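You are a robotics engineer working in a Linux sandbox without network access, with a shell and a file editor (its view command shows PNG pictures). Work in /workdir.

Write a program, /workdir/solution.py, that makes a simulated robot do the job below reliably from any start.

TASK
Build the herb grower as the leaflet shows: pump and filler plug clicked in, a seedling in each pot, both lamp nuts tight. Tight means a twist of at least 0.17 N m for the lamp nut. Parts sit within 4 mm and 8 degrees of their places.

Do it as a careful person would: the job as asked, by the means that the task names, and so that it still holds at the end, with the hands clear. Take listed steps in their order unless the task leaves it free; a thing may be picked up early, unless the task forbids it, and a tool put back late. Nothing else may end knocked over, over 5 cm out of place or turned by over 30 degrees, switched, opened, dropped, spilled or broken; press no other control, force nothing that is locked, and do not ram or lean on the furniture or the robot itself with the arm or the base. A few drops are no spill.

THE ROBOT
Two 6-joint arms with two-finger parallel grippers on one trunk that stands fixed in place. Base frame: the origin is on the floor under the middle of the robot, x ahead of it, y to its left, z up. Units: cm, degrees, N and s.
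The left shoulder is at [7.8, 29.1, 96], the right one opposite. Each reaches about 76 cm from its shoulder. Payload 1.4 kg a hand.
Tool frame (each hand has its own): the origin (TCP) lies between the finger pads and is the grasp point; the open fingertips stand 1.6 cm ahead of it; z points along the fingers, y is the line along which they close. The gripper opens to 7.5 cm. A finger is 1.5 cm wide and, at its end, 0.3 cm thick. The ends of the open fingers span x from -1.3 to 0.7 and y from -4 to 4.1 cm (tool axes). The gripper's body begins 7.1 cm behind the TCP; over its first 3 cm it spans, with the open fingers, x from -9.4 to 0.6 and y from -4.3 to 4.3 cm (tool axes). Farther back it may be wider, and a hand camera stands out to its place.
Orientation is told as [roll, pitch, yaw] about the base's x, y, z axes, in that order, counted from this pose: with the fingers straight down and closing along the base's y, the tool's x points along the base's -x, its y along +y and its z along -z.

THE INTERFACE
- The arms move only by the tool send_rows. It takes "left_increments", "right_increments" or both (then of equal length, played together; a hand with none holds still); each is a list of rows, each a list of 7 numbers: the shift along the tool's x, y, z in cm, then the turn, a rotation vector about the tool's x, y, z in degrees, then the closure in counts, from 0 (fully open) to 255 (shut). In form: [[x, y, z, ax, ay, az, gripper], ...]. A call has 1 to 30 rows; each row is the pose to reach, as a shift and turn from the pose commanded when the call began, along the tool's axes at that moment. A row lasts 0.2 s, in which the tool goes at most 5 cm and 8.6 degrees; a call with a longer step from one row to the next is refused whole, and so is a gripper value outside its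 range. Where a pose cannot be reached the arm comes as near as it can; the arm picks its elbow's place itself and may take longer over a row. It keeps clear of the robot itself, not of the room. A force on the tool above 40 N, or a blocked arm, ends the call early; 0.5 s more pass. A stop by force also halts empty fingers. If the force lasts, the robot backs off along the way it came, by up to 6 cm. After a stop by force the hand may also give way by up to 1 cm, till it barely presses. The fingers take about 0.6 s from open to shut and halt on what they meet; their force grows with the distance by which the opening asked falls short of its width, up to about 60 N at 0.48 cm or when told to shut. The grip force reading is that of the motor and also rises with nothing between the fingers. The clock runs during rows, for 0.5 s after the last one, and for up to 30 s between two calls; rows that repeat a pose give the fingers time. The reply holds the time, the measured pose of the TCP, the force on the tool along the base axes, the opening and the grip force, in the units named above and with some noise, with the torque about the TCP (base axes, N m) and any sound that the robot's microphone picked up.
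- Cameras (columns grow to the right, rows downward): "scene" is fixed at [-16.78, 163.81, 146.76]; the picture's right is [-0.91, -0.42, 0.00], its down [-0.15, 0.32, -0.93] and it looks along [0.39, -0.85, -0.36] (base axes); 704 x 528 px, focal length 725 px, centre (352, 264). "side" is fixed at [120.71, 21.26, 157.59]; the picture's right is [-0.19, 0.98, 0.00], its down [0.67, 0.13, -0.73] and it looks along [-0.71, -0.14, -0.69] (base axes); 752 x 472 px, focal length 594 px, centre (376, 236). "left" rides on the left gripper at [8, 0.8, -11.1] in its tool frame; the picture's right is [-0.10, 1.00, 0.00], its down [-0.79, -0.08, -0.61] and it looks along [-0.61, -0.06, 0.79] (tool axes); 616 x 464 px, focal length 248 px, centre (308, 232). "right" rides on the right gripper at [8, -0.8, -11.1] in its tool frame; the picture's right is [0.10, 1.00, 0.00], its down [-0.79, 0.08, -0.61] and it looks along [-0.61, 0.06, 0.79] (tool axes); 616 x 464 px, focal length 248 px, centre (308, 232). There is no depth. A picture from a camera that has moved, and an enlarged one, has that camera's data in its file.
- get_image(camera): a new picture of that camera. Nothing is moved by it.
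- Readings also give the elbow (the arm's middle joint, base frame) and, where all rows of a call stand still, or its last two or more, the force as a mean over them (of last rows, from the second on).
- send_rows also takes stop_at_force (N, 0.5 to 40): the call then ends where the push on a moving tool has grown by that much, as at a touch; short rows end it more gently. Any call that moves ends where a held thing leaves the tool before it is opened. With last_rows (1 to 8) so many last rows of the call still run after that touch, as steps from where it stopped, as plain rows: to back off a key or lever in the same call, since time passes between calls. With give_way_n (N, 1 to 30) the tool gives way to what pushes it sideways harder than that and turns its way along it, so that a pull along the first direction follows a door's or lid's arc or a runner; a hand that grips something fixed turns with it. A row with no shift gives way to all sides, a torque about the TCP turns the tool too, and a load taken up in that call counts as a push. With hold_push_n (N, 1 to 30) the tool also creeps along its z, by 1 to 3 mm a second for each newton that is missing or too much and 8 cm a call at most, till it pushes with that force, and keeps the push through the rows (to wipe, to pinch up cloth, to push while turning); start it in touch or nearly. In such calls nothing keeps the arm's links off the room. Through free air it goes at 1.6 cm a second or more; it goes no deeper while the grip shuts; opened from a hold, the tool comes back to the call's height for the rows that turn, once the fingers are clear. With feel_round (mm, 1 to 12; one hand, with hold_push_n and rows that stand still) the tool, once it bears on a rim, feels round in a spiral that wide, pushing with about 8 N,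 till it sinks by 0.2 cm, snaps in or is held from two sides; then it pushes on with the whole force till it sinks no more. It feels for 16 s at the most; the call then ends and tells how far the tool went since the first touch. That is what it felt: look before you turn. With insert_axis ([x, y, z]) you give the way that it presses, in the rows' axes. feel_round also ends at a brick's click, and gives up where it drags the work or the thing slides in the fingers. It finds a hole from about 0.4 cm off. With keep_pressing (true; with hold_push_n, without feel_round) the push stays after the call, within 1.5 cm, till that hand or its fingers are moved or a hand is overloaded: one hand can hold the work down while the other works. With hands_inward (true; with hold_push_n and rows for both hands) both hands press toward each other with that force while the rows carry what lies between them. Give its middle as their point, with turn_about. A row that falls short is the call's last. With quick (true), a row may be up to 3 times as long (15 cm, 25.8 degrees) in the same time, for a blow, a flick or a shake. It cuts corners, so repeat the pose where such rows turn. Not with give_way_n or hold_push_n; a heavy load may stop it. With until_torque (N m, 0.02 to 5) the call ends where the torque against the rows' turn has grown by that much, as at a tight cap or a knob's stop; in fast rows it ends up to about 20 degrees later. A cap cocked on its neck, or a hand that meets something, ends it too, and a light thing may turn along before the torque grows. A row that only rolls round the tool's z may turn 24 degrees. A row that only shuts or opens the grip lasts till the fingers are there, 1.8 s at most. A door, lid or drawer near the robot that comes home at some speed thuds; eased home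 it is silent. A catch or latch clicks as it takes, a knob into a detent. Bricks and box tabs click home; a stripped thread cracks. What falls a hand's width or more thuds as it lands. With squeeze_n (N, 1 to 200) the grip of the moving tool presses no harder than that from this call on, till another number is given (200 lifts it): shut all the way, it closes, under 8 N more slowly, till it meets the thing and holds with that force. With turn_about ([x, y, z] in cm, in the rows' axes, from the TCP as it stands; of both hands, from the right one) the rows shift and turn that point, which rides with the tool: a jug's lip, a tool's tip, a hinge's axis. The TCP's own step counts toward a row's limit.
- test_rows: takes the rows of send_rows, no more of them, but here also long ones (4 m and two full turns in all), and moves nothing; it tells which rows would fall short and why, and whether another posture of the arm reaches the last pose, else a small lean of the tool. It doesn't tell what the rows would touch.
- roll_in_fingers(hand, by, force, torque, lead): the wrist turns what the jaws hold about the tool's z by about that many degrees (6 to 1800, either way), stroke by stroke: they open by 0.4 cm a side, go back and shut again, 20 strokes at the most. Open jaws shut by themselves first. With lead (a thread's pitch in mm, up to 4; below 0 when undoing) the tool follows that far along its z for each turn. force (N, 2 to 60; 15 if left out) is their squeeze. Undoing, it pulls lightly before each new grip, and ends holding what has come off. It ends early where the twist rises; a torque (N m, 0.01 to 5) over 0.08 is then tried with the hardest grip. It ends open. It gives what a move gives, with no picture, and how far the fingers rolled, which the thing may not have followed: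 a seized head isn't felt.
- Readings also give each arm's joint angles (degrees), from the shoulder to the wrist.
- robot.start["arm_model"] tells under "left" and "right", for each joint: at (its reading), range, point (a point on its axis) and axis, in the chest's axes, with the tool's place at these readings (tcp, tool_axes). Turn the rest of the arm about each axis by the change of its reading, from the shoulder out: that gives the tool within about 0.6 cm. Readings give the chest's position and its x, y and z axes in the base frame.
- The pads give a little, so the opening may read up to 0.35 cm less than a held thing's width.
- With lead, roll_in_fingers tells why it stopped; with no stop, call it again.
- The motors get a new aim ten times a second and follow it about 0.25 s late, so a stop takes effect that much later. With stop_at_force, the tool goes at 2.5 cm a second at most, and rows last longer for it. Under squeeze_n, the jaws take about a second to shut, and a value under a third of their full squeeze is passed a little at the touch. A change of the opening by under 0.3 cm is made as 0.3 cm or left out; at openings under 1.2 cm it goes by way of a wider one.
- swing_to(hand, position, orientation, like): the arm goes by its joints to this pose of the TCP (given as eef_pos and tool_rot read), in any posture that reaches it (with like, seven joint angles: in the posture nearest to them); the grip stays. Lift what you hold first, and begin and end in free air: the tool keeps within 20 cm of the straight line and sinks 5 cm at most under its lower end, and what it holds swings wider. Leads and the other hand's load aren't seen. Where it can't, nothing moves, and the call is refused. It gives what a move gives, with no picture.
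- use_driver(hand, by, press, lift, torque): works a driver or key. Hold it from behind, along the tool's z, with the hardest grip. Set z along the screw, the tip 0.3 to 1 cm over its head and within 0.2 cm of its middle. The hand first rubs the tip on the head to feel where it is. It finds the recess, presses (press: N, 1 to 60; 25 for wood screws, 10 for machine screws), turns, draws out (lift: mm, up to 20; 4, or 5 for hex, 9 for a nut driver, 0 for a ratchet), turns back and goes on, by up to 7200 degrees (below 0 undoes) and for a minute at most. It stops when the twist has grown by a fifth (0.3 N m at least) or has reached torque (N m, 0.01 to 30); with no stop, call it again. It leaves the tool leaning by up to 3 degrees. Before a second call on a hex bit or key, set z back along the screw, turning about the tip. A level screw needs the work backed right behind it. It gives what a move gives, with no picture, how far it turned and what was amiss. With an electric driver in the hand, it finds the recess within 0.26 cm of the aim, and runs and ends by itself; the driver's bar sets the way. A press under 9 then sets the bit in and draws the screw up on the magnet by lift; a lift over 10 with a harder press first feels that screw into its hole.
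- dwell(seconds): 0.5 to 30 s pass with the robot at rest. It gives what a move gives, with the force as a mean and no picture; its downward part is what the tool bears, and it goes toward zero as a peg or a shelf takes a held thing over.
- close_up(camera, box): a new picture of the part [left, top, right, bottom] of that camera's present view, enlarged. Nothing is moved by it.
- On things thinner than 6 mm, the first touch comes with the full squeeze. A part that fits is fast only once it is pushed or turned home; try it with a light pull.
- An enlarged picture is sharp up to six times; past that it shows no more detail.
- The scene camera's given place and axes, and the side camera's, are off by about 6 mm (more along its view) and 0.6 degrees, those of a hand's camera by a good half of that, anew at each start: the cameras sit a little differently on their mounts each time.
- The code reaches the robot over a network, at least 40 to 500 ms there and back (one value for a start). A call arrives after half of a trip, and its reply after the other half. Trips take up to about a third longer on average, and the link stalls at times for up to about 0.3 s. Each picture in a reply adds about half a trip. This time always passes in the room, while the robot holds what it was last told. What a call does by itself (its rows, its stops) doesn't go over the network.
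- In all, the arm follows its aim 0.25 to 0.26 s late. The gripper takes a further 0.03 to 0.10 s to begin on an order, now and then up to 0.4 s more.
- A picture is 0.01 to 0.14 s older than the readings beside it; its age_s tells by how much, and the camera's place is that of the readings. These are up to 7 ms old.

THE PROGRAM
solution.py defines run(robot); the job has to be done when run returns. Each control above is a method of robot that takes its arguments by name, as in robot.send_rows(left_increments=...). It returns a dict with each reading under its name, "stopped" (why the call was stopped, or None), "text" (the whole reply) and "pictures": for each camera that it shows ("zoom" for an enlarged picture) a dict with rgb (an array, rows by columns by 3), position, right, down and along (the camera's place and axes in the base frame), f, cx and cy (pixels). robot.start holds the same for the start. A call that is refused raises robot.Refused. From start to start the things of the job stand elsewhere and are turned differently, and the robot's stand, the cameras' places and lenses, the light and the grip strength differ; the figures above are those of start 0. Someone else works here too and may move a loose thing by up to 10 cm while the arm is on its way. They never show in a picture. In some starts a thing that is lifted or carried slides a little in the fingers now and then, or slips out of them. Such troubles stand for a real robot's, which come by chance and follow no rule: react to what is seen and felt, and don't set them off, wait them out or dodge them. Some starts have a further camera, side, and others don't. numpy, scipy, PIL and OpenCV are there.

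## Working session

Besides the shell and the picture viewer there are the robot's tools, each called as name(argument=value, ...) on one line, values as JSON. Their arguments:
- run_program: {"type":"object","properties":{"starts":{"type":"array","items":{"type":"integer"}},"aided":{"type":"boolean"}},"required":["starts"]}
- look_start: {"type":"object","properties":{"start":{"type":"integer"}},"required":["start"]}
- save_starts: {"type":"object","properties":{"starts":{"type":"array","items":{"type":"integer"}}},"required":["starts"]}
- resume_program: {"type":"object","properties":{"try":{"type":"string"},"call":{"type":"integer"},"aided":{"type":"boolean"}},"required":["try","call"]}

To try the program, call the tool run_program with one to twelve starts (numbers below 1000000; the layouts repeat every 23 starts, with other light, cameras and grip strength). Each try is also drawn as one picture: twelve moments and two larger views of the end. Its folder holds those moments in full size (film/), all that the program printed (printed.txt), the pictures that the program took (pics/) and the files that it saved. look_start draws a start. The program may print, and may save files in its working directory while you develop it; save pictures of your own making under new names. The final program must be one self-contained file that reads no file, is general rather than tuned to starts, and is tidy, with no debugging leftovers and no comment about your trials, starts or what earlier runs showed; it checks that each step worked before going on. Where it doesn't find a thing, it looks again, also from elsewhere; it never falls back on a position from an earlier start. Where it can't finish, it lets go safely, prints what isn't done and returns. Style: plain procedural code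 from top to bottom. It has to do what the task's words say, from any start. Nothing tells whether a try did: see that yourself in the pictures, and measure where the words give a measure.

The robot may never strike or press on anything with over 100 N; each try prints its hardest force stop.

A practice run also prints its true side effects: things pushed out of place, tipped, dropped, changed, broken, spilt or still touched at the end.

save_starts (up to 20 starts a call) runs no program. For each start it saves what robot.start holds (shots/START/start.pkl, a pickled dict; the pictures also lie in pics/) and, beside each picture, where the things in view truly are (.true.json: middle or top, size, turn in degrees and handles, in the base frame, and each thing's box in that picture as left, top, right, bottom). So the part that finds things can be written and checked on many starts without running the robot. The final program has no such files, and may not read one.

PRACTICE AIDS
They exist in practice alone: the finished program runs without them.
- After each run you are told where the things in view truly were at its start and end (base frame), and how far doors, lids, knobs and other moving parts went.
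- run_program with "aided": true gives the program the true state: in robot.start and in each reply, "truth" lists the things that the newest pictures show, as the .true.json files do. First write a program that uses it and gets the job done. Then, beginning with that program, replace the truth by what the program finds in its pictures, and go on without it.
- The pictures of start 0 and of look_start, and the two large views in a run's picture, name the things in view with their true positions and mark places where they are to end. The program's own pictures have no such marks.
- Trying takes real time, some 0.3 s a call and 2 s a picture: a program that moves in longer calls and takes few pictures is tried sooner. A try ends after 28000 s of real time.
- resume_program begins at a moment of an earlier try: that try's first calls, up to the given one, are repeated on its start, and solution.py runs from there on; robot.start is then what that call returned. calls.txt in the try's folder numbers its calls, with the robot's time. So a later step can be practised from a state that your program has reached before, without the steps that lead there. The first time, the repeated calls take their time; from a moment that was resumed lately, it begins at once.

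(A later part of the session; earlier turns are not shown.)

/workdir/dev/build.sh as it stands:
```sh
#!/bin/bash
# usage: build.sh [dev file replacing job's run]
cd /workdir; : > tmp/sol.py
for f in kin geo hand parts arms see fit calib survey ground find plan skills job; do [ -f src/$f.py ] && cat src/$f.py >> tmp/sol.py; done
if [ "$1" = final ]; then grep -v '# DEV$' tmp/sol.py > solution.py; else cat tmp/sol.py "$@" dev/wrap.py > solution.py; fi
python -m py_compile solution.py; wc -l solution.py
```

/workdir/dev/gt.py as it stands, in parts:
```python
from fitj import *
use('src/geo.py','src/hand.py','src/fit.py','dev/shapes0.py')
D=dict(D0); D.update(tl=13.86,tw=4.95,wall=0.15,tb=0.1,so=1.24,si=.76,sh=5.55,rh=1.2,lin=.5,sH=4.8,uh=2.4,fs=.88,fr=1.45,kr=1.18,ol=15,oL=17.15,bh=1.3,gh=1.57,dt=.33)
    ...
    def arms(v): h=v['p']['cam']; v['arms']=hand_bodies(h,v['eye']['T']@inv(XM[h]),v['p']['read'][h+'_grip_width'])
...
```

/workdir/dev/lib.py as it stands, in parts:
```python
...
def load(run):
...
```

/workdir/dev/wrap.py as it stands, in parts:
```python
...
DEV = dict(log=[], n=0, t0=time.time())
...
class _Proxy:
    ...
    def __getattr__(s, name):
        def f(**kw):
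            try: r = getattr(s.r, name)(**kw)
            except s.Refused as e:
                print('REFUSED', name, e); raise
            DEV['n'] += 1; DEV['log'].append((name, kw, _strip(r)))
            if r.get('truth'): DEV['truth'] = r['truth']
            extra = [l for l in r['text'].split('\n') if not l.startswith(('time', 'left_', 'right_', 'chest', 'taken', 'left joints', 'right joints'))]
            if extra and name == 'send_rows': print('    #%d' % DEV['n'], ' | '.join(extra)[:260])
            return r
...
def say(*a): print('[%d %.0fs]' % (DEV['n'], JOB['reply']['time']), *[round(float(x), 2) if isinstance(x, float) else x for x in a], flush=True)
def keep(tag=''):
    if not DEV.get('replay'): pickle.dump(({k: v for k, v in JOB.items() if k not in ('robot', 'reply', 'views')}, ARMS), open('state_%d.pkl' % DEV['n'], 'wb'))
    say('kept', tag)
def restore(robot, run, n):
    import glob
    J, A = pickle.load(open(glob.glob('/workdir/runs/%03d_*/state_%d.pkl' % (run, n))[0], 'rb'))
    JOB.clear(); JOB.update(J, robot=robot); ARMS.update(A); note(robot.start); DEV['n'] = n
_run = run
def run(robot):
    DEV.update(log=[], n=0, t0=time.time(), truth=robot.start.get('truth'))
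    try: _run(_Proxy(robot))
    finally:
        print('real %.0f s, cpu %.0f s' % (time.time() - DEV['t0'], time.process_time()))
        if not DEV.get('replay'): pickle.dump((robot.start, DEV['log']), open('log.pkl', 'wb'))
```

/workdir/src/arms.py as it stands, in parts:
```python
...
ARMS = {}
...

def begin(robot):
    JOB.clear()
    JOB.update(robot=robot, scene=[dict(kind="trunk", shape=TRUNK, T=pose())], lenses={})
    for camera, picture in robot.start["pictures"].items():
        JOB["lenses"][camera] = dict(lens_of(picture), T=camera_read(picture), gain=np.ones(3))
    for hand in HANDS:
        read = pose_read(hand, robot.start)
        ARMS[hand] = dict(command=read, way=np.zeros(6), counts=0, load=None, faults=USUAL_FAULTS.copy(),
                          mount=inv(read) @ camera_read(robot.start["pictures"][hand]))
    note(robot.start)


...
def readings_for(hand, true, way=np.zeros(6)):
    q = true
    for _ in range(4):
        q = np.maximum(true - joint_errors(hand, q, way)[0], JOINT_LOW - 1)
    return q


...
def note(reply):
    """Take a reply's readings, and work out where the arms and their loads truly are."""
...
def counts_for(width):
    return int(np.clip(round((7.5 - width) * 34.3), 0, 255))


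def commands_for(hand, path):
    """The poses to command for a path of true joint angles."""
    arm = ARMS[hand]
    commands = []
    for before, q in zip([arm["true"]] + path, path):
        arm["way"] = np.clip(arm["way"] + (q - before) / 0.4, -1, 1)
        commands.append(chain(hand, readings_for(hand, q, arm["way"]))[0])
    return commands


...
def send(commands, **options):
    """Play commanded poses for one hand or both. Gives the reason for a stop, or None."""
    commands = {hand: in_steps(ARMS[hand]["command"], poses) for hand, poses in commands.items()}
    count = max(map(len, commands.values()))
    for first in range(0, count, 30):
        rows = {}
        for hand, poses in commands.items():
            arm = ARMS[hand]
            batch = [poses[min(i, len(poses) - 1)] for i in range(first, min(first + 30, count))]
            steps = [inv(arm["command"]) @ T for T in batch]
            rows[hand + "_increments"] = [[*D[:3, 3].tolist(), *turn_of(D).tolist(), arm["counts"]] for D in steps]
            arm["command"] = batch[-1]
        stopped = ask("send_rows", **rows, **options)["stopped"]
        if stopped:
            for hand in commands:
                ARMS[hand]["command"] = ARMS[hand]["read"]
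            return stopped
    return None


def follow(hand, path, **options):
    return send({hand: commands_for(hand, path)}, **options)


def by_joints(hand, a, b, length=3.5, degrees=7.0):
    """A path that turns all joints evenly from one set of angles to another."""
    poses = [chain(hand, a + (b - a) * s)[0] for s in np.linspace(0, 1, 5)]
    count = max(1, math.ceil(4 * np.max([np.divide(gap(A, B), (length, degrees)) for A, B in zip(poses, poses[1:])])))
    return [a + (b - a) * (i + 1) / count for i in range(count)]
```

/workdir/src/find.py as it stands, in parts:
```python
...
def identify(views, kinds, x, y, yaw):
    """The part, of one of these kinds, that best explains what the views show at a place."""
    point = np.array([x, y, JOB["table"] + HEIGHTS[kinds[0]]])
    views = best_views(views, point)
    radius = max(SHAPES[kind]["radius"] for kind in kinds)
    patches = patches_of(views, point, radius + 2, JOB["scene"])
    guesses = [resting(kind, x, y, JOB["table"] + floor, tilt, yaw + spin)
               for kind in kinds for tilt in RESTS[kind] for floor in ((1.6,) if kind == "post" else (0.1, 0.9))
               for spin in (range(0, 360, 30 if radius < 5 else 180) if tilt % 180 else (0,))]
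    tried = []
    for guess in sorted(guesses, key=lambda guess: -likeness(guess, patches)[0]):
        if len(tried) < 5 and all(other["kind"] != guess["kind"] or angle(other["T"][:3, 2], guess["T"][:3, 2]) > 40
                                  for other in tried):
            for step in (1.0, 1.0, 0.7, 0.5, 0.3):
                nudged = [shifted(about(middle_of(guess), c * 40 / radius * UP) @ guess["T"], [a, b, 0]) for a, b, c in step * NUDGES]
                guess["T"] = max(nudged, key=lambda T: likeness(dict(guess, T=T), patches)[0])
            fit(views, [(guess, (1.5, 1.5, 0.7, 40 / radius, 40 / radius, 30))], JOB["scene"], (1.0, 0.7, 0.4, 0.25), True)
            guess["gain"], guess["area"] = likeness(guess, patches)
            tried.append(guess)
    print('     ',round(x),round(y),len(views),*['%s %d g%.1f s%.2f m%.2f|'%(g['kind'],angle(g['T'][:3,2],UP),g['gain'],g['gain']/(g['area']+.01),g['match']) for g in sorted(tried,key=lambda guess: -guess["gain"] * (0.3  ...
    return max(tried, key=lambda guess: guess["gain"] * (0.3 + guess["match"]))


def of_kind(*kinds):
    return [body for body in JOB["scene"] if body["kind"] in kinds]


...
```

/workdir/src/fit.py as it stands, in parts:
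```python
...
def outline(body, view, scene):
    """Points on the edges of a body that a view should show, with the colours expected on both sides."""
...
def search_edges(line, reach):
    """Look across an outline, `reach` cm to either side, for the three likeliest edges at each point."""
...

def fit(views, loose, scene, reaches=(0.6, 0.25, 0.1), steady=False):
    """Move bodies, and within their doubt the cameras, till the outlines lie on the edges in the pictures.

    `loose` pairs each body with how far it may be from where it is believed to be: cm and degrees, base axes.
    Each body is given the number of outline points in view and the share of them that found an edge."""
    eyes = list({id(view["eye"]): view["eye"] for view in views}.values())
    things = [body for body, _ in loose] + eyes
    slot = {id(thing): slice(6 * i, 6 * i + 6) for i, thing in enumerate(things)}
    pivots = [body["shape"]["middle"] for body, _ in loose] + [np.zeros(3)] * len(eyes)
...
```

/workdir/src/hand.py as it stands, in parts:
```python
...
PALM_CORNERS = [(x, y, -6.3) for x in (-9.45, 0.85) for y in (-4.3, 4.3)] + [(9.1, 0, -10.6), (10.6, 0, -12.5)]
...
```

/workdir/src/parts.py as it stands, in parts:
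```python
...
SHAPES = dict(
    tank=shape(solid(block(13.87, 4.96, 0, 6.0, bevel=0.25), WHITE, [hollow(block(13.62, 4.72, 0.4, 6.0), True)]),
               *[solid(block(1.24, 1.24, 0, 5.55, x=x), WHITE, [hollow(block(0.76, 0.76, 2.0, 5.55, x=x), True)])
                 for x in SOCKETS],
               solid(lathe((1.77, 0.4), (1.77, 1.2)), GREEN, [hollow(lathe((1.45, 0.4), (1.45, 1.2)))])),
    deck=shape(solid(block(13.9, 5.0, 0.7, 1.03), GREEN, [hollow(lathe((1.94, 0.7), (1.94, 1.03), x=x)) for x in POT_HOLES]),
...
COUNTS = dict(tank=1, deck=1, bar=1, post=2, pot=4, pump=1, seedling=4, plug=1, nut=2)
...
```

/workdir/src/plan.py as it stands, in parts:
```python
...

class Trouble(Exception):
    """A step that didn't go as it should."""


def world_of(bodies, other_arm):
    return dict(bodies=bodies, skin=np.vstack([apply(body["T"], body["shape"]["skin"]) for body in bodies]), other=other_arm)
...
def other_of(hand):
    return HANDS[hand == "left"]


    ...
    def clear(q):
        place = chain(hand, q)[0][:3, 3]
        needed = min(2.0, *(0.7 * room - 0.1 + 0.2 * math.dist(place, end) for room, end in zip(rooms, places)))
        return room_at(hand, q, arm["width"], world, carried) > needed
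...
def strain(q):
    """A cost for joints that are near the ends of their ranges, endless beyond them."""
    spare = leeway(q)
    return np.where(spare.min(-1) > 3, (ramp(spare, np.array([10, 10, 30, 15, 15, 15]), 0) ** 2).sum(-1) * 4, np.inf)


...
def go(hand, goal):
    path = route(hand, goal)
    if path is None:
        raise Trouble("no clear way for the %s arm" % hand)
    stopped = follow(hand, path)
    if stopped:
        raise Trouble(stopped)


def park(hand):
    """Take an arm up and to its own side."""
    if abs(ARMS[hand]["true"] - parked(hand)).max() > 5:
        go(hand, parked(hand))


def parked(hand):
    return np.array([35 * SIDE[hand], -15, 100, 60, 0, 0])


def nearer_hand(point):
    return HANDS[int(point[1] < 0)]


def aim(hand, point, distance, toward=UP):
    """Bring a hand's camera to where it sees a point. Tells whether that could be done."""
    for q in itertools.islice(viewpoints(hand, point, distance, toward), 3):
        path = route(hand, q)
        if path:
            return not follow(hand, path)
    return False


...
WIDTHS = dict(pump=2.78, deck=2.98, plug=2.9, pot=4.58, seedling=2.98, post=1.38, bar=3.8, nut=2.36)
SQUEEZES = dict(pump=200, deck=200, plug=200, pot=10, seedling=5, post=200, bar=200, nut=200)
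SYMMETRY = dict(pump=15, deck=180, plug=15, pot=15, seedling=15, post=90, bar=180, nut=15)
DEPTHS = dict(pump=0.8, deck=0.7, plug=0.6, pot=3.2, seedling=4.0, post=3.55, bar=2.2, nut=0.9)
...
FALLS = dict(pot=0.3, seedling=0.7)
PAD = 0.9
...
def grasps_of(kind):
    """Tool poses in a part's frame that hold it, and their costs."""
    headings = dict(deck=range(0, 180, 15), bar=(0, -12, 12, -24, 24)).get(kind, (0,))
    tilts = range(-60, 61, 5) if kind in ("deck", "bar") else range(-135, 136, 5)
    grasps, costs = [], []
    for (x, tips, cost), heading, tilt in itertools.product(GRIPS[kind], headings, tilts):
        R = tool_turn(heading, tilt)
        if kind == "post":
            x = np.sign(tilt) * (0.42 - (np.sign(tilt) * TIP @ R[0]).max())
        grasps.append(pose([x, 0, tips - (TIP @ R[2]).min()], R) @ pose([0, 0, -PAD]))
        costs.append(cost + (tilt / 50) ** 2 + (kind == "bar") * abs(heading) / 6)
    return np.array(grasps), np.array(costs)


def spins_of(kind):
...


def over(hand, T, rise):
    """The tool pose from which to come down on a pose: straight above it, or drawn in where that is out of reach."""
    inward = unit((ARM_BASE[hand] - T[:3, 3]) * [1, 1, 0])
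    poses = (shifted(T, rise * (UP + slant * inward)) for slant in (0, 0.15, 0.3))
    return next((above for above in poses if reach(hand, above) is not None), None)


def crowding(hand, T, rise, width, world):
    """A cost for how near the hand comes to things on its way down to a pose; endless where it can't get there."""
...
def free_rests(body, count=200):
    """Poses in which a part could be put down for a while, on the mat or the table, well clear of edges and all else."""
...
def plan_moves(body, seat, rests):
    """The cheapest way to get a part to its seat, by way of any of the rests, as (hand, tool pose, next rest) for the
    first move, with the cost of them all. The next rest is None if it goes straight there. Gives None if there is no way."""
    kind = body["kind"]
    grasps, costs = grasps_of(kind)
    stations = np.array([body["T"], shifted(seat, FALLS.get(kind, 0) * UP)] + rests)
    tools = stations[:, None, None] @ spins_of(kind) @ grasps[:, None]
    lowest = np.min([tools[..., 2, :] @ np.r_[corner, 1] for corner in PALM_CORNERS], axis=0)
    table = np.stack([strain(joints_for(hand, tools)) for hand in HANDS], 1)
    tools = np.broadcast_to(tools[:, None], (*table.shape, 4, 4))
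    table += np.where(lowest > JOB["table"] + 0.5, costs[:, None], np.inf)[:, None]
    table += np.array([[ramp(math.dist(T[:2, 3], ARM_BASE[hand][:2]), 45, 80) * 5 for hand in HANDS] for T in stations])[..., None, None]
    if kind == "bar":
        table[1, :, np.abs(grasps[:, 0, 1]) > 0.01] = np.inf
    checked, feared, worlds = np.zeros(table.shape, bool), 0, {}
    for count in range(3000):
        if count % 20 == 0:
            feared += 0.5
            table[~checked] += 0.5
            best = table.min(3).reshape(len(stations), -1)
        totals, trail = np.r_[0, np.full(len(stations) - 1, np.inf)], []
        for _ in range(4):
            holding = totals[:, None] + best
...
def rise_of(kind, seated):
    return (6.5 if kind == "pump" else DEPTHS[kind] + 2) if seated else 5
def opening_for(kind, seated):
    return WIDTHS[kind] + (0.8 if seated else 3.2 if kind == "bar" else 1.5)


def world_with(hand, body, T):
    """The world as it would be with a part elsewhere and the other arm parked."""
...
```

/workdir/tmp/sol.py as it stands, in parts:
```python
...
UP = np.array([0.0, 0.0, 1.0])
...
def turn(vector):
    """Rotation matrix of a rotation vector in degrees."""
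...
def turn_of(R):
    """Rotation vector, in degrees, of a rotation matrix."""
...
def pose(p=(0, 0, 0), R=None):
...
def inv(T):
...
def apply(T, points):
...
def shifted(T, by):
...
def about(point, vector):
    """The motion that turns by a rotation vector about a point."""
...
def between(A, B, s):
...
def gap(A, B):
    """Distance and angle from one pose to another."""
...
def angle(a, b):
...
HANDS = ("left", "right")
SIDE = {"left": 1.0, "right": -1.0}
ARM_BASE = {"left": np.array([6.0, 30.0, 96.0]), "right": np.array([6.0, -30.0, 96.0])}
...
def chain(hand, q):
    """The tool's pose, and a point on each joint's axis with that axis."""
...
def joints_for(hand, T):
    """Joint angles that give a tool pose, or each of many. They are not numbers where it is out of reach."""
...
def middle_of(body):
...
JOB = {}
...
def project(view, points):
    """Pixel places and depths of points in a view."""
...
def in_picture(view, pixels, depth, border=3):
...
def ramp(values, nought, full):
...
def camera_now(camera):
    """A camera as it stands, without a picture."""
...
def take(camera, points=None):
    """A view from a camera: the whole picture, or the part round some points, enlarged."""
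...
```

```bash
cd /workdir && python - <<'EOF'
s=open('src/plan.py').read()
s=s.replace('''    headings = dict(deck=range(0, 180, 15), bar=(0, -12, 12, -24, 24)).get(kind, (0,))
''','''    headings = range(0, 180, 15) if kind == "deck" else (0,)
''')
s=s.replace('''        costs.append(cost + (tilt / 50) ** 2 + (kind == "bar") * abs(heading) / 6)''','''        costs.append(cost)''')
s=s.replace('''    if kind == "bar":
        table[1, :, np.abs(grasps[:, 0, 1]) > 0.01] = np.inf
''','')
s=s.replace('''    return WIDTHS[kind] + (0.8 if seated else 3.2 if kind == "bar" else 1.5)''','''    return WIDTHS[kind] + (0.8 if seated else 1.5)''')
s=s.replace('''    lowest = np.min([tools[..., 2, :] @ np.r_[corner, 1] for corner in PALM_CORNERS], axis=0)
    table = np.stack([strain(joints_for(hand, tools)) for hand in HANDS], 1)
    tools = np.broadcast_to(tools[:, None], (*table.shape, 4, 4))
    table += np.where(lowest > JOB["table"] + 0.5, costs[:, None], np.inf)[:, None]
    table += np.array([[ramp(math.dist(T[:2, 3], ARM_BASE[hand][:2]), 45, 80) * 5 for hand in HANDS] for T in stations])[..., None, None]
''','''    table = np.stack([awkwardness(hand, tools) for hand in HANDS], 1) + costs[:, None]
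    tools = np.broadcast_to(tools[:, None], (*table.shape, 4, 4))
''')
s=s.replace('''def over(''','''def awkwardness(hand, tools):
    """A cost for tool poses that are strained, tilted or far off; endless where out of reach or in the table."""
    lowest = np.min([tools[..., 2, :] @ np.r_[corner, 1] for corner in PALM_CORNERS], axis=0)
    far = ramp(np.linalg.norm(tools[..., :2, 3] - ARM_BASE[hand][:2], axis=-1), 45, 80)
    return np.where(lowest > JOB["table"] + 0.5, strain(joints_for(hand, tools)) + 5 * far + 3 * (1 + tools[..., 2, 2]), np.inf)


def over(''')
open('src/plan.py','w').write(s)

s=open('src/fit.py').read()
a=s.index('def fit(')
s=s[:a]+'''def fit(views, groups, scene, reaches=(0.6, 0.25, 0.1), steady=False):
    """Move bodies, and within their doubt the cameras, till the outlines lie on the edges in the pictures.

    A group holds bodies that move as one, how far they may be from where they are believed to be, in cm and degrees,
    and the axes in which that is told. Each body is given the number of its outline points in view and the share of
    them that found an edge."""
    eyes = {id(view["eye"]): view["eye"] for view in views}.values()
    bodies = [body for group in groups for body in group[0]]
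    pivots = [middle_of(group[0][0]) for group in groups] + [eye["T"][:3, 3].copy() for eye in eyes]
    groups = groups + [([eye], (1e-3, 1e-3) if steady else eye["doubt"], np.eye(3)) for eye in eyes]
    number = {id(thing): i for i, group in enumerate(groups) for thing in group[0]}
    firmness = block_diag(*[axes / half ** 2 @ axes.T for _, doubt, axes in groups
                            for half in np.repeat(doubt, 6 // len(doubt)).reshape(2, 3)])
    slots, moved = np.arange(len(firmness)).reshape(-1, 6), np.zeros(len(firmness))
    lines = []
    for reach in reaches:
        lines = [line for view in views for body in bodies for line in [outline(body, view, scene)] if line]
        for line in lines:
            search_edges(line, reach)
        for width in np.array([0.7, 0.5, 0.35, 0.25, 0.2]) * reach:
            H, g = firmness.copy(), -firmness @ moved
            for line in lines:
                body, view = line["body"], line["view"]
                C = view["eye"]["T"]
                points = apply(body["T"], line["local"])
                pixels, depth = project(view, points)
                misses = line["found"] - ((pixels - line["pixels"]) * line["normal"]).sum(1)[:, None]
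                trust = line["score"] / (1 + misses ** 2 / (1 + (1.5 * width * line["scale"][:, None]) ** 2)) ** 2
                pick = np.arange(len(trust)), trust.argmax(1)
                noise = np.hypot(0.6, 0.03 * line["scale"])
                line["good"] = (np.abs(misses[pick]) < 2 * noise) & (line["score"][pick] > 0.08)
                weight = trust[pick] / (2 * noise) ** 2
                pull = np.c_[view["f"] * line["normal"], -((pixels - view["centre"]) * line["normal"]).sum(1)]
                pull = pull / np.maximum(depth, 1)[:, None] @ C[:3, :3].T
                i, j = number[id(body)], number[id(view["eye"])]
                J = np.c_[pull, np.radians(np.cross(points - pivots[i], pull)), -pull, -np.radians(np.cross(points - pivots[j], pull))]
                k = np.r_[slots[i], slots[j]]
                H[np.ix_(k, k)] += J.T @ (J * weight[:, None])
                g[k] += J.T @ (weight * misses[pick])
            change = np.linalg.solve(H, g)
            moved += change
            for group, pivot, step in zip(groups, pivots, change.reshape(-1, 6)):
                for thing in group[0]:
                    thing["T"] = shifted(about(pivot, step[3:]) @ thing["T"], step[:3])
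                pivot += step[:3]
    for body in bodies:
        good = np.concatenate([line["good"] for line in lines if line["body"] is body] + [[False]])
        body["seen"], body["match"] = len(good) - 1, good.mean()
    return lines
'''
open('src/fit.py','w').write(s)
s=open('src/find.py').read()
s=s.replace("fit(views, [(guess, (1.5, 1.5, 0.7, 40 / radius, 40 / radius, 30))], JOB","fit(views, [([guess], (1.5, 1.5, 0.7, 40 / radius, 40 / radius, 30), np.eye(3))], JOB")
open('src/find.py','w').write(s)
EOF
tail -5 runs/013_start0/calls.txt; python - <<'EOF'
import pickle
s,L=pickle.load(open('/workdir/runs/013_start0/log.pkl','rb'))
print(L[-1][2]['text']); print({k:v for k,v in L[-1][2].items() if k not in('text','truth')}); print(s['truth'][:3])
EOF
grep -n "" runs/009_start0/printed.txt | cut -c1-250 | head -40
```

```text
74 116.6 s send_rows
75 116.6 s get_image
76 146.7 s get_image
77 146.9 s get_image
78 151.8 s send_rows
time: 151.8
left_eef_pos: [29.88, 47.1, 108.03]
left_tool_rot: [3.2, -36.3, 31.1]
left_ft_force: [0.8, 0.0, 0.8]
left_moment: [0.01, 0.02, -0.01]
left_grip_width: 7.5
left_grip_force: 0.0
left_joint angles: [-34.6, -15.6, 0.0, 99.5, 59.6, 91.2, -2.8]
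left_elbow: [1.81, 27.09, 121.41]
right_eef_pos: [30.34, -47.2, 107.75]
right_tool_rot: [3.3, -35.8, -38.1]
right_ft_force: [0.3, -0.1, 0.4]
right_moment: [0.02, 0.03, -0.01]
right_grip_width: 7.5
right_grip_force: 0.0
right_joint angles: [-36.8, -14.4, 0.0, 99.2, 59.4, 87.5, 1.1]
right_elbow: [2.3, -27.31, 121.61]
right joints allow a turn about the tool's z of: [120.0, -120.0]
chest position: [-0.0, -0.0, 95.99]
chest axes: [[1.0, 0.0, 0.0], [0.0, 1.0, 0.0], [0.0, 0.0, 1.0]]
{'stopped': None, 'time': 151.8, 'left_eef_pos': [29.88, 47.1, 108.03], 'left_tool_rot': [3.2, -36.3, 31.1], 'left_ft_force': [0.8, 0.0, 0.8], 'left_moment': [0.01, 0.02, -0.01], 'left_grip_width': 7.5, 'left_grip_force': 0.0, 'left_joint angles': [-34.6, -15.6, 0.0, 99.5, 59.6, 91.2, -2.8], 'left_elbow': [1.81, 27.09, 121.41], 'right_eef_pos': [30.34, -47.2, 107.75], 'right_tool_rot': [3.3, -35.8, -38.1], 'right_ft_force': [0.3, -0.1, 0.4], 'right_moment': [0.02, 0.03, -0.01], 'right_grip_width': 7.5, 'right_grip_force': 0.0, 'right_joint angles': [-36.8, -14.4, 0.0, 99.2, 59.4, 87.5, 1.1], 'right_elbow': [2.3, -27.31, 121.61], "right joints allow a turn about the tool's z of": [120.0, -120.0], 'chest position': [-0.0, -0.0, 95.99], 'chest axes': [[1.0, 0.0, 0.0], [0.0, 1.0, 0.0], [0.0, 0.0, 1.0]], 'pictures': {}}
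[{'name': 'grower tank', 'centre': [52.0, 12.5, 77.9], 'size': [32.8, 10.0, 6.0], 'yaw': -90.0, 'tilt': 0, 'foot_top_z': [74.9, 80.9]}, {'name': 'pot deck', 'centre': [64.5, 39.5, 76.4], 'size': [27.8, 10.0, 3.1], 'yaw': -90.0, 'tilt': 0, 'foot_top_z': [74.9, 78.0]}, {'name': 'grow pot', 'centre': [42.3, 58.2, 75.8], 'size': [4.6, 4.4, 4.3], 'yaw': 177.0, 'tilt': 75, 'foot_top_z': [72.3, 79.4]}]
1:/workdir/runs/009_start0 True 2
2:mm 0.29667019844055176
3:arrive t 2.7 d [-0.22 -0.04  0.12] r [-0.2 -0.   0.3] F [-3.4, -0.4, -1.7] None M [0.0, -0.03, 0.06] 
4:dwell t 3.8 d [-0.22  0.    0.14] r [-0.2 -0.   0.4] F [-2.0, -0.2, -0.2] [-1.43, -0.37, -0.17] M [0.03, 0.01, 0.01] 
5:dwell t 4.9 d [-0.22  0.    0.14] r [-0.2 -0.   0.4] F [-1.3, -0.6, 0.0] [-1.35, 0.01, -0.14] M [0.0, 0.03, -0.01] 
6:dwell t 6.0 d [-0.22  0.    0.14] r [-0.2 -0.   0.4] F [-1.1, 1.0, -0.8] [-1.27, 0.17, -0.23] M [0.0, 0.01, 0.0] 
7:dwell t 7.0 d [-0.22  0.    0.14] r [-0.2 -0.   0.4] F [-2.4, 0.5, 0.1] [-1.4, -0.1, -0.6] M [-0.01, -0.01, 0.0] 
8:step 0 0.05 t 7.8 d [-0.22  0.    0.14] r [-0.2 -0.   0.4] F [-1.1, 0.0, -0.7] [-1.4, -0.1, -0.6] M [0.0, 0.03, 0.02] 
9:step 0 0.10 t 8.6 d [0.02 0.01 0.16] r [-0.2 -0.2  0.4] F [-1.2, -0.1, -0.2] [-1.4, -0.1, -0.6] M [0.0, -0.01, -0.02] 
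10:step 0 0.15 t 9.4 d [0.02 0.01 0.17] r [-0.2 -0.2  0.4] F [-1.8, 0.6, -0.5] [-1.4, -0.1, -0.6] M [-0.01, 0.05, 0.04] 
11:step 0 0.20 t 10.1 d [0.02 0.01 0.17] r [-0.2 -0.2  0.4] F [-0.6, 1.3, -1.9] [-1.4, -0.1, -0.6] M [-0.03, 0.01, 0.03] 
12:step 0 0.15 t 10.9 d [0.02 0.01 0.17] r [-0.2 -0.2  0.4] F [-1.1, 0.1, -0.1] [-1.4, -0.1, -0.6] M [-0.02, 0.01, 0.03] 
13:step 0 0.10 t 11.7 d [0.02 0.01 0.17] r [-0.2 -0.2  0.4] F [-0.7, 0.4, 0.0] [-1.4, -0.1, -0.6] M [0.0, -0.02, 0.01] 
14:step 0 0.05 t 12.5 d [ 0.04 -0.01  0.19] r [-0.2 -0.2  0.4] F [-0.2, -0.8, -0.1] [-1.4, -0.1, -0.6] M [-0.04, 0.0, 0.04] 
15:step 0 0.00 t 13.3 d [ 0.04 -0.01  0.18] r [-0.2 -0.2  0.4] F [0.8, -0.2, 0.1] [-1.4, -0.1, -0.6] M [-0.02, 0.01, 0.01] 
16:step 1 0.05 t 14.0 d [0.04 0.03 0.18] r [-0.2 -0.2  0.3] F [0.2, -0.2, 0.4] [-1.4, -0.1, -0.6] M [0.02, 0.02, 0.03] 
17:step 1 0.10 t 14.8 d [0.04 0.06 0.18] r [-0.2 -0.2  0.4] F [0.3, -0.3, -0.3] [-1.4, -0.1, -0.6] M [-0.02, 0.01, 0.01] 
18:step 1 0.15 t 15.6 d [0.04 0.05 0.18] r [-0.2 -0.2  0.4] F [1.2, -0.3, 0.3] [-1.4, -0.1, -0.6] M [0.01, 0.04, 0.02] 
19:step 1 0.20 t 16.4 d [-0.01  0.12  0.1 ] r [-0.1 -0.1  0.3] F [-2.8, 0.6, -0.6] [-1.4, -0.1, -0.6] M [0.02, -0.06, -0.05] 
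20:step 1 0.15 t 17.2 d [-0.01  0.16  0.12] r [-0.1 -0.2  0.3] F [-0.3, -0.6, 0.5] [-1.4, -0.1, -0.6] M [-0.03, -0.02, 0.0] 
21:step 1 0.10 t 17.9 d [-0.01  0.14  0.12] r [-0.1 -0.2  0.3] F [-0.1, 0.0, -0.1] [-1.4, -0.1, -0.6] M [0.02, 0.04, 0.02] 
22:step 1 0.05 t 18.7 d [-0.02  0.01  0.12] r [-0.1 -0.2  0.2] F [0.4, 0.7, 0.4] [-1.4, -0.1, -0.6] M [0.0, -0.02, -0.02] 
23:step 1 0.00 t 19.5 d [-0.02  0.05  0.12] r [-0.1 -0.2  0.2] F [0.3, -0.1, -0.4] [-1.4, -0.1, -0.6] M [-0.01, 0.0, -0.02] 
24:step 2 0.05 t 20.3 d [-0.02  0.05  0.12] r [-0.1 -0.2  0.2] F [0.0, -0.1, 0.8] [-1.4, -0.1, -0.6] M [-0.02, -0.01, 0.04] 
25:step 2 0.10 t 21.1 d [-0.02  0.05  0.12] r [-0.1 -0.2  0.2] F [-0.3, -0.1, 0.4] [-1.4, -0.1, -0.6] M [0.01, 0.0, 0.01] 
26:step 2 0.15 t 21.9 d [0.02 0.06 0.12] r [-0.1 -0.1  0.3] F [-0.6, -0.2, 0.6] [-1.4, -0.1, -0.6] M [0.01, 0.0, -0.02] 
27:step 2 0.20 t 22.6 d [0.02 0.06 0.12] r [-0.1 -0.1  0.3] F [-0.4, -0.6, -0.7] [-1.4, -0.1, -0.6] M [-0.03, 0.01, 0.04] 
28:step 2 0.15 t 23.4 d [0.02 0.06 0.12] r [-0.1 -0.1  0.3] F [-0.6, -0.5, -0.4] [-1.4, -0.1, -0.6] M [0.02, -0.01, 0.04] 
29:step 2 0.10 t 24.2 d [0.02 0.06 0.12] r [-0.1 -0.1  0.3] F [0.1, 0.5, 0.8] [-1.4, -0.1, -0.6] M [0.0, -0.01, 0.0] 
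30:step 2 0.05 t 25.0 d [0.02 0.01 0.1 ] r [-0.1 -0.1  0.2] F [-0.1, 0.8, 0.2] [-1.4, -0.1, -0.6] M [0.04, 0.01, -0.01] 
31:step 2 -0.00 t 25.8 d [0.02 0.04 0.11] r [-0.1 -0.2  0.2] F [-0.2, 0.4, 0.1] [-1.4, -0.1, -0.6] M [0.0, 0.05, -0.01] 
32:[ 0.   64.07 24.04 76.89  0.   -0.  ]
33:far t 26.9 d [0.43 0.12 0.68] r [-0.2 -1.6  0. ] F [2.4, -0.4, 0.3] [-1.4, -0.1, -0.6] M [0.01, -0.05, 0.04] 
34:far t 28.5 d [0.09 0.05 0.58] r [-0.1 -0.8  0.1] F [-5.2, -0.1, -1.3] [-4.94, 0.0, -0.89] M [-0.01, -0.06, -0.05] 
35:None
36:far t 29.3 d [-0.83  0.08  0.05] r [-0.1 -0.   0.1] F [-1.9, -0.5, 0.2] [-4.94, 0.0, -0.89] M [-0.01, -0.06, 0.02] 
37:far t 30.9 d [-0.82  0.05  0.09] r [-0.1 -0.1  0.1] F [0.9, -0.2, -0.9] [-0.15, 0.01, 0.03] M [-0.05, -0.01, 0.0] 
38:None
39:far t 31.6 d [-1.82  0.05  0.09] r [-0.1 -0.1  0.1] F [-0.7, -0.7, 0.7] [-0.15, 0.01, 0.03] M [-0.02, 0.02, 0.01] 
40:far t 33.2 d [-1.82  0.05  0.09] r [-0.1 -0.1  0.1] F [-0.4, 0.3, 0.9] [-0.34, -0.12, 0.0] M [-0.01, -0.03, 0.03] 
```

```bash
cd /workdir && python - <<'EOF'
s=open('src/arms.py').read()
s=s.replace('''ARMS[hand] = dict(command=read, way=np.zeros(6), counts=0,''','''ARMS[hand] = dict(command=read, aim=read, lead=np.zeros(6), way=np.zeros(6), counts=0,''')
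s=s.replace('''        commands.append(chain(hand, readings_for(hand, q, arm["way"]))[0])
''','''        commands.append(chain(hand, readings_for(hand, q, arm["way"]))[0])
    arm["aim"] = chain(hand, path[-1])[0]
''')
s=s.replace('''    """Play commanded poses for one hand or both. Gives the reason for a stop, or None."""''','''    """Play commanded poses for one hand or both."""''')
s=s.replace('''                ARMS[hand]["command"] = ARMS[hand]["read"]
            return stopped
    return None
''','''                ARMS[hand].update(command=ARMS[hand]["read"], aim=ARMS[hand]["T"], lead=np.zeros(6))
            raise Trouble(stopped)
''')
s=s.replace('''    return send({hand: commands_for(hand, path)}, **options)''','''    send({hand: commands_for(hand, path)}, **options)''')
s=s.replace('''def begin(robot):''','''class Trouble(Exception):
    """A step that didn't go as it should."""


def begin(robot):''')
open('src/arms.py','w').write(s)
s=open('src/plan.py').read()
s=s.replace('''class Trouble(Exception):
    """A step that didn't go as it should."""


''','')
s=s.replace('''    stopped = follow(hand, path)
    if stopped:
        raise Trouble(stopped)
''','''    travel(hand, path)


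def travel(hand, path):
    """Follow a path through free air. The tool then stands near its command, which corrects a count lost at a stop."""
    arm = ARMS[hand]
    arm["lead"] = np.zeros(6)
    follow(hand, path)
    if max(np.divide(gap(arm["command"], arm["read"]), (0.7, 2))) > 1:
        say('resync', gap(arm["command"], arm["read"]))  # DEV
        arm.update(command=arm["read"], aim=arm["T"])
''')
s=s.replace('''            return not follow(hand, path)
''','''            travel(hand, path)
            return True
''')
s=s.replace('''def parked(hand):
    return np.array([35 * SIDE[hand], -15, 100, 60, 0, 0])
''','''def parked(hand):
    return ARMS[hand].get("post", np.array([35 * SIDE[hand], -15, 100, 60, 0, 0]))


def face_tank(hand):
    """Choose the wrist angles with which a parked arm watches the tank."""
    def cost(q):
        C = chain(hand, q)[0] @ ARMS[hand]["mount"]
        return angle(C[:3, :3] @ [0, -0.15, 1], middle_of(*of_kind("tank")) + 5 * UP - C[:3, 3]) + 0.3 * abs(q[4]) + 0.1 * abs(q[3] - 60)
    wrists = itertools.product(range(0, 80, 8), range(-64, 65, 8), range(-100, 101, 10))
    ARMS[hand]["post"] = min((np.r_[parked(hand)[:3], wrist] for wrist in wrists), key=cost)
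''')
open('src/plan.py','w').write(s)

s=open('dev/wrap.py').read()
s=s.replace("""'taken', 'left joints', 'right joints'))]""","""'taken', 'left joints', 'right joints', 'truth'))]""")
s=s.replace("""    JOB.clear(); JOB.update(J, robot=robot); ARMS.update(A); note(robot.start); DEV['n'] = n
""","""    JOB.clear(); JOB.update(J, robot=robot); ARMS.update(A); note(robot.start); DEV['n'] = n
    for b in of_kind(*COUNTS): b['shape'] = SHAPES[b['kind']]
    for a in ARMS.values(): a.setdefault('aim', a['T']); a.setdefault('lead', np.zeros(6))
def shot(views, lines, tag=''):
    ims = []
    for v in views:
        im = np.uint8(255 * np.clip(v['balanced'][..., ::-1] / 255, 0, 1) ** 0.7).copy()
        for l in lines:
            if l['view'] is v:
                for q, g in zip(project(v, apply(l['body']['T'], l['local']))[0], l['good']): cv2.circle(im, (int(q[0] * 16), int(q[1] * 16)), 14, (255, 255, 0) if g else (0, 0, 255), -1, cv2.LINE_AA, 4)
        im = cv2.resize(im, (616, 464)); cv2.putText(im, '%d %s %s' % (DEV['n'], v['camera'], tag), (4, 20), 0, 0.7, (0, 255, 255), 2); ims.append(im)
    if ims: cv2.imwrite('f%04d.jpg' % DEV['n'], np.hstack(ims))
NAMES = {'grower tank': 'tank', 'pot deck': 'deck', 'grow pot': 'pot', 'seedling plug': 'seedling', 'lamp post': 'post', 'lamp bar': 'bar', 'water pump': 'pump', 'filler plug': 'plug', 'lamp nut': 'nut'}
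def truly(b):
    c = middle_of(b); L = [t for t in DEV.get('truth') or [] if NAMES.get(t['name']) == b['kind']]
    if not L: return ''
    t = min(L, key=lambda t: np.linalg.norm(c - t['centre']))
    return 'err %s tilt %.1f/%s' % (c - t['centre'], angle(b['T'][:3, 2], UP), t['tilt'])
_print = print
def print(*a, **k):
    k.pop('flush', 0)
    if 'out' not in DEV: DEV['out'] = open('log.txt', 'w')
    _print(*a, file=DEV['out'], flush=True, **k)
""")
s=s.replace("""    try: _run(_Proxy(robot))
    finally:
        print('real""","""    try: _run(_Proxy(robot))
    except Exception: print(traceback.format_exc()); _print(traceback.format_exc()[-700:])
    finally:
        _print('real""")
open('dev/wrap.py','w').write(s)
EOF
cat > src/skills.py <<'EOF'


# ---------------------------------------------------------------- fine moves

STIFFNESS = np.array([80.0, 80.0, 80.0, 20.0, 10.0, 10.0])


def glide(hand, T, step=1.0):
    """Move the tool straight to a pose, aiming as far beyond it as the joints' friction has been found to need."""
    arm = ARMS[hand]
    path = line(hand, arm["aim"], pose(T[:3, 3] + arm["lead"][:3], turn(arm["lead"][3:]) @ T[:3, :3]), step)
    if path is None:
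        raise Trouble("out of the %s arm's reach" % hand)
    follow(hand, path)
    return np.r_[T[:3, 3] - arm["T"][:3, 3], turn_of(T[:3, :3] @ arm["T"][:3, :3].T)]


def home_in(hand, T, within=0.08, tries=5):
    for _ in range(tries):
        miss = glide(hand, T)
        say('   home', miss, ARMS[hand]["force"])  # DEV
        if np.all(np.abs(miss) < within * np.array([1, 1, 1.5, 8, 8, 8])):
            return
        ARMS[hand]["lead"] += 0.7 * np.clip(miss, -0.5, 0.5)


def set_fingers(hand, width, squeeze=200):
    arm = ARMS[hand]
    arm["counts"] = counts_for(width)
    for _ in range(4):
        before = arm["width"]
        send({hand: [arm["command"]]}, squeeze_n=squeeze)
        say('   fingers', arm["width"], JOB["reply"][hand + "_grip_force"], arm["force"])  # DEV
        if min(abs(arm["width"] - before), abs(arm["width"] - width)) < 0.12:
            return


def bearing(hand, q, point, force):
    """How far the joints have to be asked beyond where they are, to push with a force at a point."""
    _, places, axes = chain(hand, q)
    return np.degrees(np.cross(axes, point - places) @ force / 100 / STIFFNESS)


# ---------------------------------------------------------------- close looks

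def look(cameras, point, radius):
    """Enlarged views of a place from those of the cameras that have it in their picture."""
    return [take(camera, point + radius * NUDGES) for camera in cameras
            for view in [camera_now(camera)] if in_picture(view, *project(view, point), 10)]


def grower():
    return [body for body in JOB["scene"] if body["kind"] == "tank" or body.get("seated")]


def refit(views, groups, reaches=(0.5, 0.25, 0.12)):
    """Fit bodies anew, but let none that is round spin about its axis."""
    round_ones = [(body, body["T"]) for group in groups for body in group[0] if SYMMETRY.get(body["kind"], 180) < 90]
    lines = fit(views, groups, JOB["scene"], reaches)
    shot(views, lines)  # DEV
    for body, before in round_ones:
        body["T"] = body["T"] @ pose(R=turn(-turn_of(inv(before) @ body["T"]) * UP))
    say('  refit', *['%s n%d m%.2f %s |' % (g[0][0]['kind'], g[0][0]['seen'], g[0][0]['match'], truly(g[0][0])) for g in groups])  # DEV


def measure(hand, cameras, point, radius):
    """Find how a load sits in the hand, and where the grower stands."""
    arm = ARMS[hand]
    before = arm["grasp"]  # DEV
    views = look(cameras, point, radius)
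    mount = inv(arm["T"]) @ views[0]["eye"]["T"]
    refit(views, [([arm["load"]], (0.3, 0.08, 0.3, 1, 5, 1), arm["T"][:3, :3]), (grower(), (0.1, 0.1, 0.03, 0.1, 0.1, 0.4), np.eye(3))])
    arm["grasp"] = inv(arm["T"]) @ arm["load"]["T"]
    say('  grasp changed', apply(arm["grasp"] @ inv(before), [0, 0, PAD]) - [0, 0, PAD], turn_of(arm["grasp"] @ inv(before)), 'eye', gap(arm["T"] @ mount, views[0]["eye"]["T"]))  # DEV


# ---------------------------------------------------------------- taking and putting

def pick(hand, body, T):
    arm, kind = ARMS[hand], body["kind"]
    hold = inv(body["T"]) @ T
    park(other_of(hand))
    arm["counts"] = counts_for(opening_for(kind, False))
    go(hand, joints_for(hand, over(hand, T, 5)))
    refit(look([hand], middle_of(body), body["shape"]["radius"] + 1.5), [([body], (0.4, 0.4, 0.03, 1, 1, 4), np.eye(3))])
    T = body["T"] @ hold
    home_in(hand, between(T, arm["T"], 0.4), 0.2)
    home_in(hand, T, 0.1, 3)
    set_fingers(hand, 0, SQUEEZES[kind])
    grasp = inv(arm["T"]) @ body["T"]
    arm.update(load=body, grasp=shifted(grasp, [0, -apply(grasp @ hold, [0, 0, PAD])[1], 0]))
    glide(hand, over(hand, T, 5))


def carry(hand, station, seated):
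    """Bring a load over a place, turned as suits the arm best. Gives that turn."""
    arm, kind = ARMS[hand], ARMS[hand]["load"]["kind"]
    world, rise = world_with(hand, arm["load"], station), rise_of(kind, seated)
    tools = station @ spins_of(kind) @ inv(arm["grasp"])
    costs = [cost + (cost < np.inf and crowding(hand, T, rise, opening_for(kind, seated), world))
             for T, cost in zip(tools, awkwardness(hand, tools))]
    if min(costs) == np.inf:
        raise Trouble("the %s can't be put there as it is held" % kind)
    go(hand, joints_for(hand, over(hand, tools[np.argmin(costs)], rise)))
    return spins_of(kind)[np.argmin(costs)]


def let_go(hand, rise, seated):
    arm = ARMS[hand]
    kind, arm["load"] = arm["load"]["kind"], None
    set_fingers(hand, opening_for(kind, seated))
    glide(hand, over(hand, arm["T"], rise))


def set_down(hand, rest):
    arm, body = ARMS[hand], ARMS[hand]["load"]
    rest = rest @ carry(hand, rest, False)
    measure(hand, [hand], middle_of(body), body["shape"]["radius"] + 1.5)
    T = rest @ inv(arm["grasp"])
    home_in(hand, shifted(T, 0.8 * UP), 0.15)
    glide(hand, shifted(T, -0.1 * UP), 0.4)
    let_go(hand, 5, False)
    body["T"] = rest
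    refit(look([hand], middle_of(body), body["shape"]["radius"] + 1.5), [([body], (0.4, 0.4, 0.03, 1, 1, 4), np.eye(3))])
EOF
cat > dev/x1.py <<'EOF'

def bring(body, seat):
    for _ in range(4):
        p = plan_moves(body, of_kind('tank')[0]['T'] @ seat, [])
        if not p or p[3] > 32: p = plan_moves(body, of_kind('tank')[0]['T'] @ seat, free_rests(body))
        hand, T, rest, _ = p
        pick(hand, body, T)
        if rest is None: return hand
        set_down(hand, rest)
def hover(hand, seat):
    arm = ARMS[hand]; body = arm['load']; kind = body['kind']; tank = of_kind('tank')[0]
    seat = shifted(seat, FALLS.get(kind, 0) * UP)
    seat = seat @ carry(hand, tank['T'] @ seat, True)
    goal = lambda h: shifted(tank['T'] @ seat @ inv(arm['grasp']), h * UP)
    measure(hand, [hand, other_of(hand)], body['T'][:3, 3], body['shape']['radius'] + 3)
    home_in(hand, goal(DEPTHS[kind] + 0.8), 0.15)
    measure(hand, [hand, other_of(hand)], body['T'][:3, 3], body['shape']['radius'] + 2)
    home_in(hand, goal(DEPTHS[kind] + 0.25), 0.05)
    keep('hover ' + kind)
    return goal
def press(hand, goal, forces):
    arm = ARMS[hand]
    for F in forces:
        T = goal(0); T = goal(max(0, arm['T'][2, 3] - T[2, 3]))
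        q = joints_for(hand, T); dq = bearing(hand, q, arm['load']['T'][:3, 3], -F * UP)
        follow(hand, by_joints(hand, joints_for(hand, arm['aim']), q + dq, 0.5) + [q + dq] * 2)
        say('press', F, arm['T'][:3, 3] - goal(0)[:3, 3], turn_of(arm['T'] @ inv(goal(0))), 'F', arm['force'], 'dq', dq, joints_for(hand, arm['command']) - arm['q'])
def run(robot):
    restore(robot, '013_start0', 78)
    for h in HANDS: face_tank(h)
    for kind, z in (('pump', .4), ('deck', 5.3), ('plug', 7.77)):
        body = of_kind(kind)[0]; seat = pose([0, 0, z])
        hand = bring(body, seat); goal = hover(hand, seat)
        say('down', glide(hand, goal(-0.2), 0.3), ARMS[hand]['force'])
        press(hand, goal, (4, 8, 14, 20, 28, 0) if kind != 'deck' else (4, 8, 0))
        measure(hand, [hand], body['T'][:3, 3], body['shape']['radius'] + 2)
        let_go(hand, rise_of(kind, True), True)
        refit(look([hand], middle_of(body), body["shape"]["radius"] + 1.5), [([body], (0.2, 0.2, 0.2, 2, 2, 2), np.eye(3))])
        body['seated'] = True; keep(kind)
    park(hand)
EOF
sed -i "s#glob.glob('/workdir/runs/%03d_\*/state_%d.pkl' % (run, n))\[0\]#'/workdir/runs/%s/state_%d.pkl' % (run, n)#" dev/wrap.py; dev/build.sh dev/x1.py
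```

```text
1638 solution.py
```

resume_program(try="013_start0", call=78, aided=true)

```text
start 0: the program ran to its end; ended at 323 s after 113 calls; force stops 0; side effects: none; picture: runs/014_start0/film.png
truly, at the start (base frame, cm): grower tank middle [52.0, 12.5, 77.9], turned -90.0 degrees; pot deck middle [64.5, 39.5, 76.4], turned -90.0 degrees; grow pot middle [42.3, 58.2, 75.8], turned 177.0 degrees; seedling plug middle [41.0, -22.0, 78.2], turned -85.0 degrees; grow pot middle [54.0, 43.0, 77.0], turned -90.0 degrees; seedling plug middle [46.2, -14.8, 78.2], turned -53.0 degrees; grow pot middle [43.6, 36.9, 77.0], turned -158.0 degrees; seedling plug middle [37.6, -27.7, 77.3], turned -103.0 degrees; grow pot middle [42.2, 14.3, 77.0], turned -91.0 degrees; seedling plug middle [66.8, -31.1, 77.3], turned -44.0 degrees; lamp post middle [60.6, -17.5, 76.4], turned -90.0 degrees; lamp post middle [60.6, -24.0, 76.4], turned -90.0 degrees; lamp bar middle [66.8, 5.0, 75.7], turned -90.0 degrees; water pump middle [48.1, 51.5, 76.2], turned -147.0 degrees; filler plug middle [37.0, 44.8, 74.9], turned 141.0 degrees; lamp nut middle [57.6, -10.5, 75.5], turned -115.0 degrees
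truly, at the end (base frame, cm): grower tank middle [52.0, 12.5, 77.9], turned -90.0 degrees; pot deck middle [52.0, 12.5, 81.7], turned -90.0 degrees; grow pot middle [42.3, 58.2, 75.8], turned 177.0 degrees; seedling plug middle [41.0, -22.0, 78.2], turned -85.0 degrees; grow pot middle [54.0, 43.0, 77.0], turned -90.0 degrees; seedling plug middle [46.2, -14.8, 78.2], turned -53.0 degrees; grow pot middle [43.6, 36.9, 77.0], turned -158.0 degrees; seedling plug middle [37.6, -27.7, 77.3], turned -103.0 degrees; grow pot middle [42.2, 14.3, 77.0], turned -91.0 degrees; seedling plug middle [66.8, -31.1, 77.3], turned -44.0 degrees; lamp post middle [60.6, -17.5, 76.4], turned -90.0 degrees; lamp post middle [60.6, -24.0, 76.4], turned -90.0 degrees; lamp bar middle [66.8, 5.0, 75.7], turned -90.0 degrees; water pump middle [52.0, 12.5, 78.0], turned -76.0 degrees; filler plug middle [52.0, 12.5, 83.6], turned -167.0 degrees; lamp nut middle [57.6, -10.5, 75.5], turned -115.0 degrees
real 242 s, cpu 24 s
```

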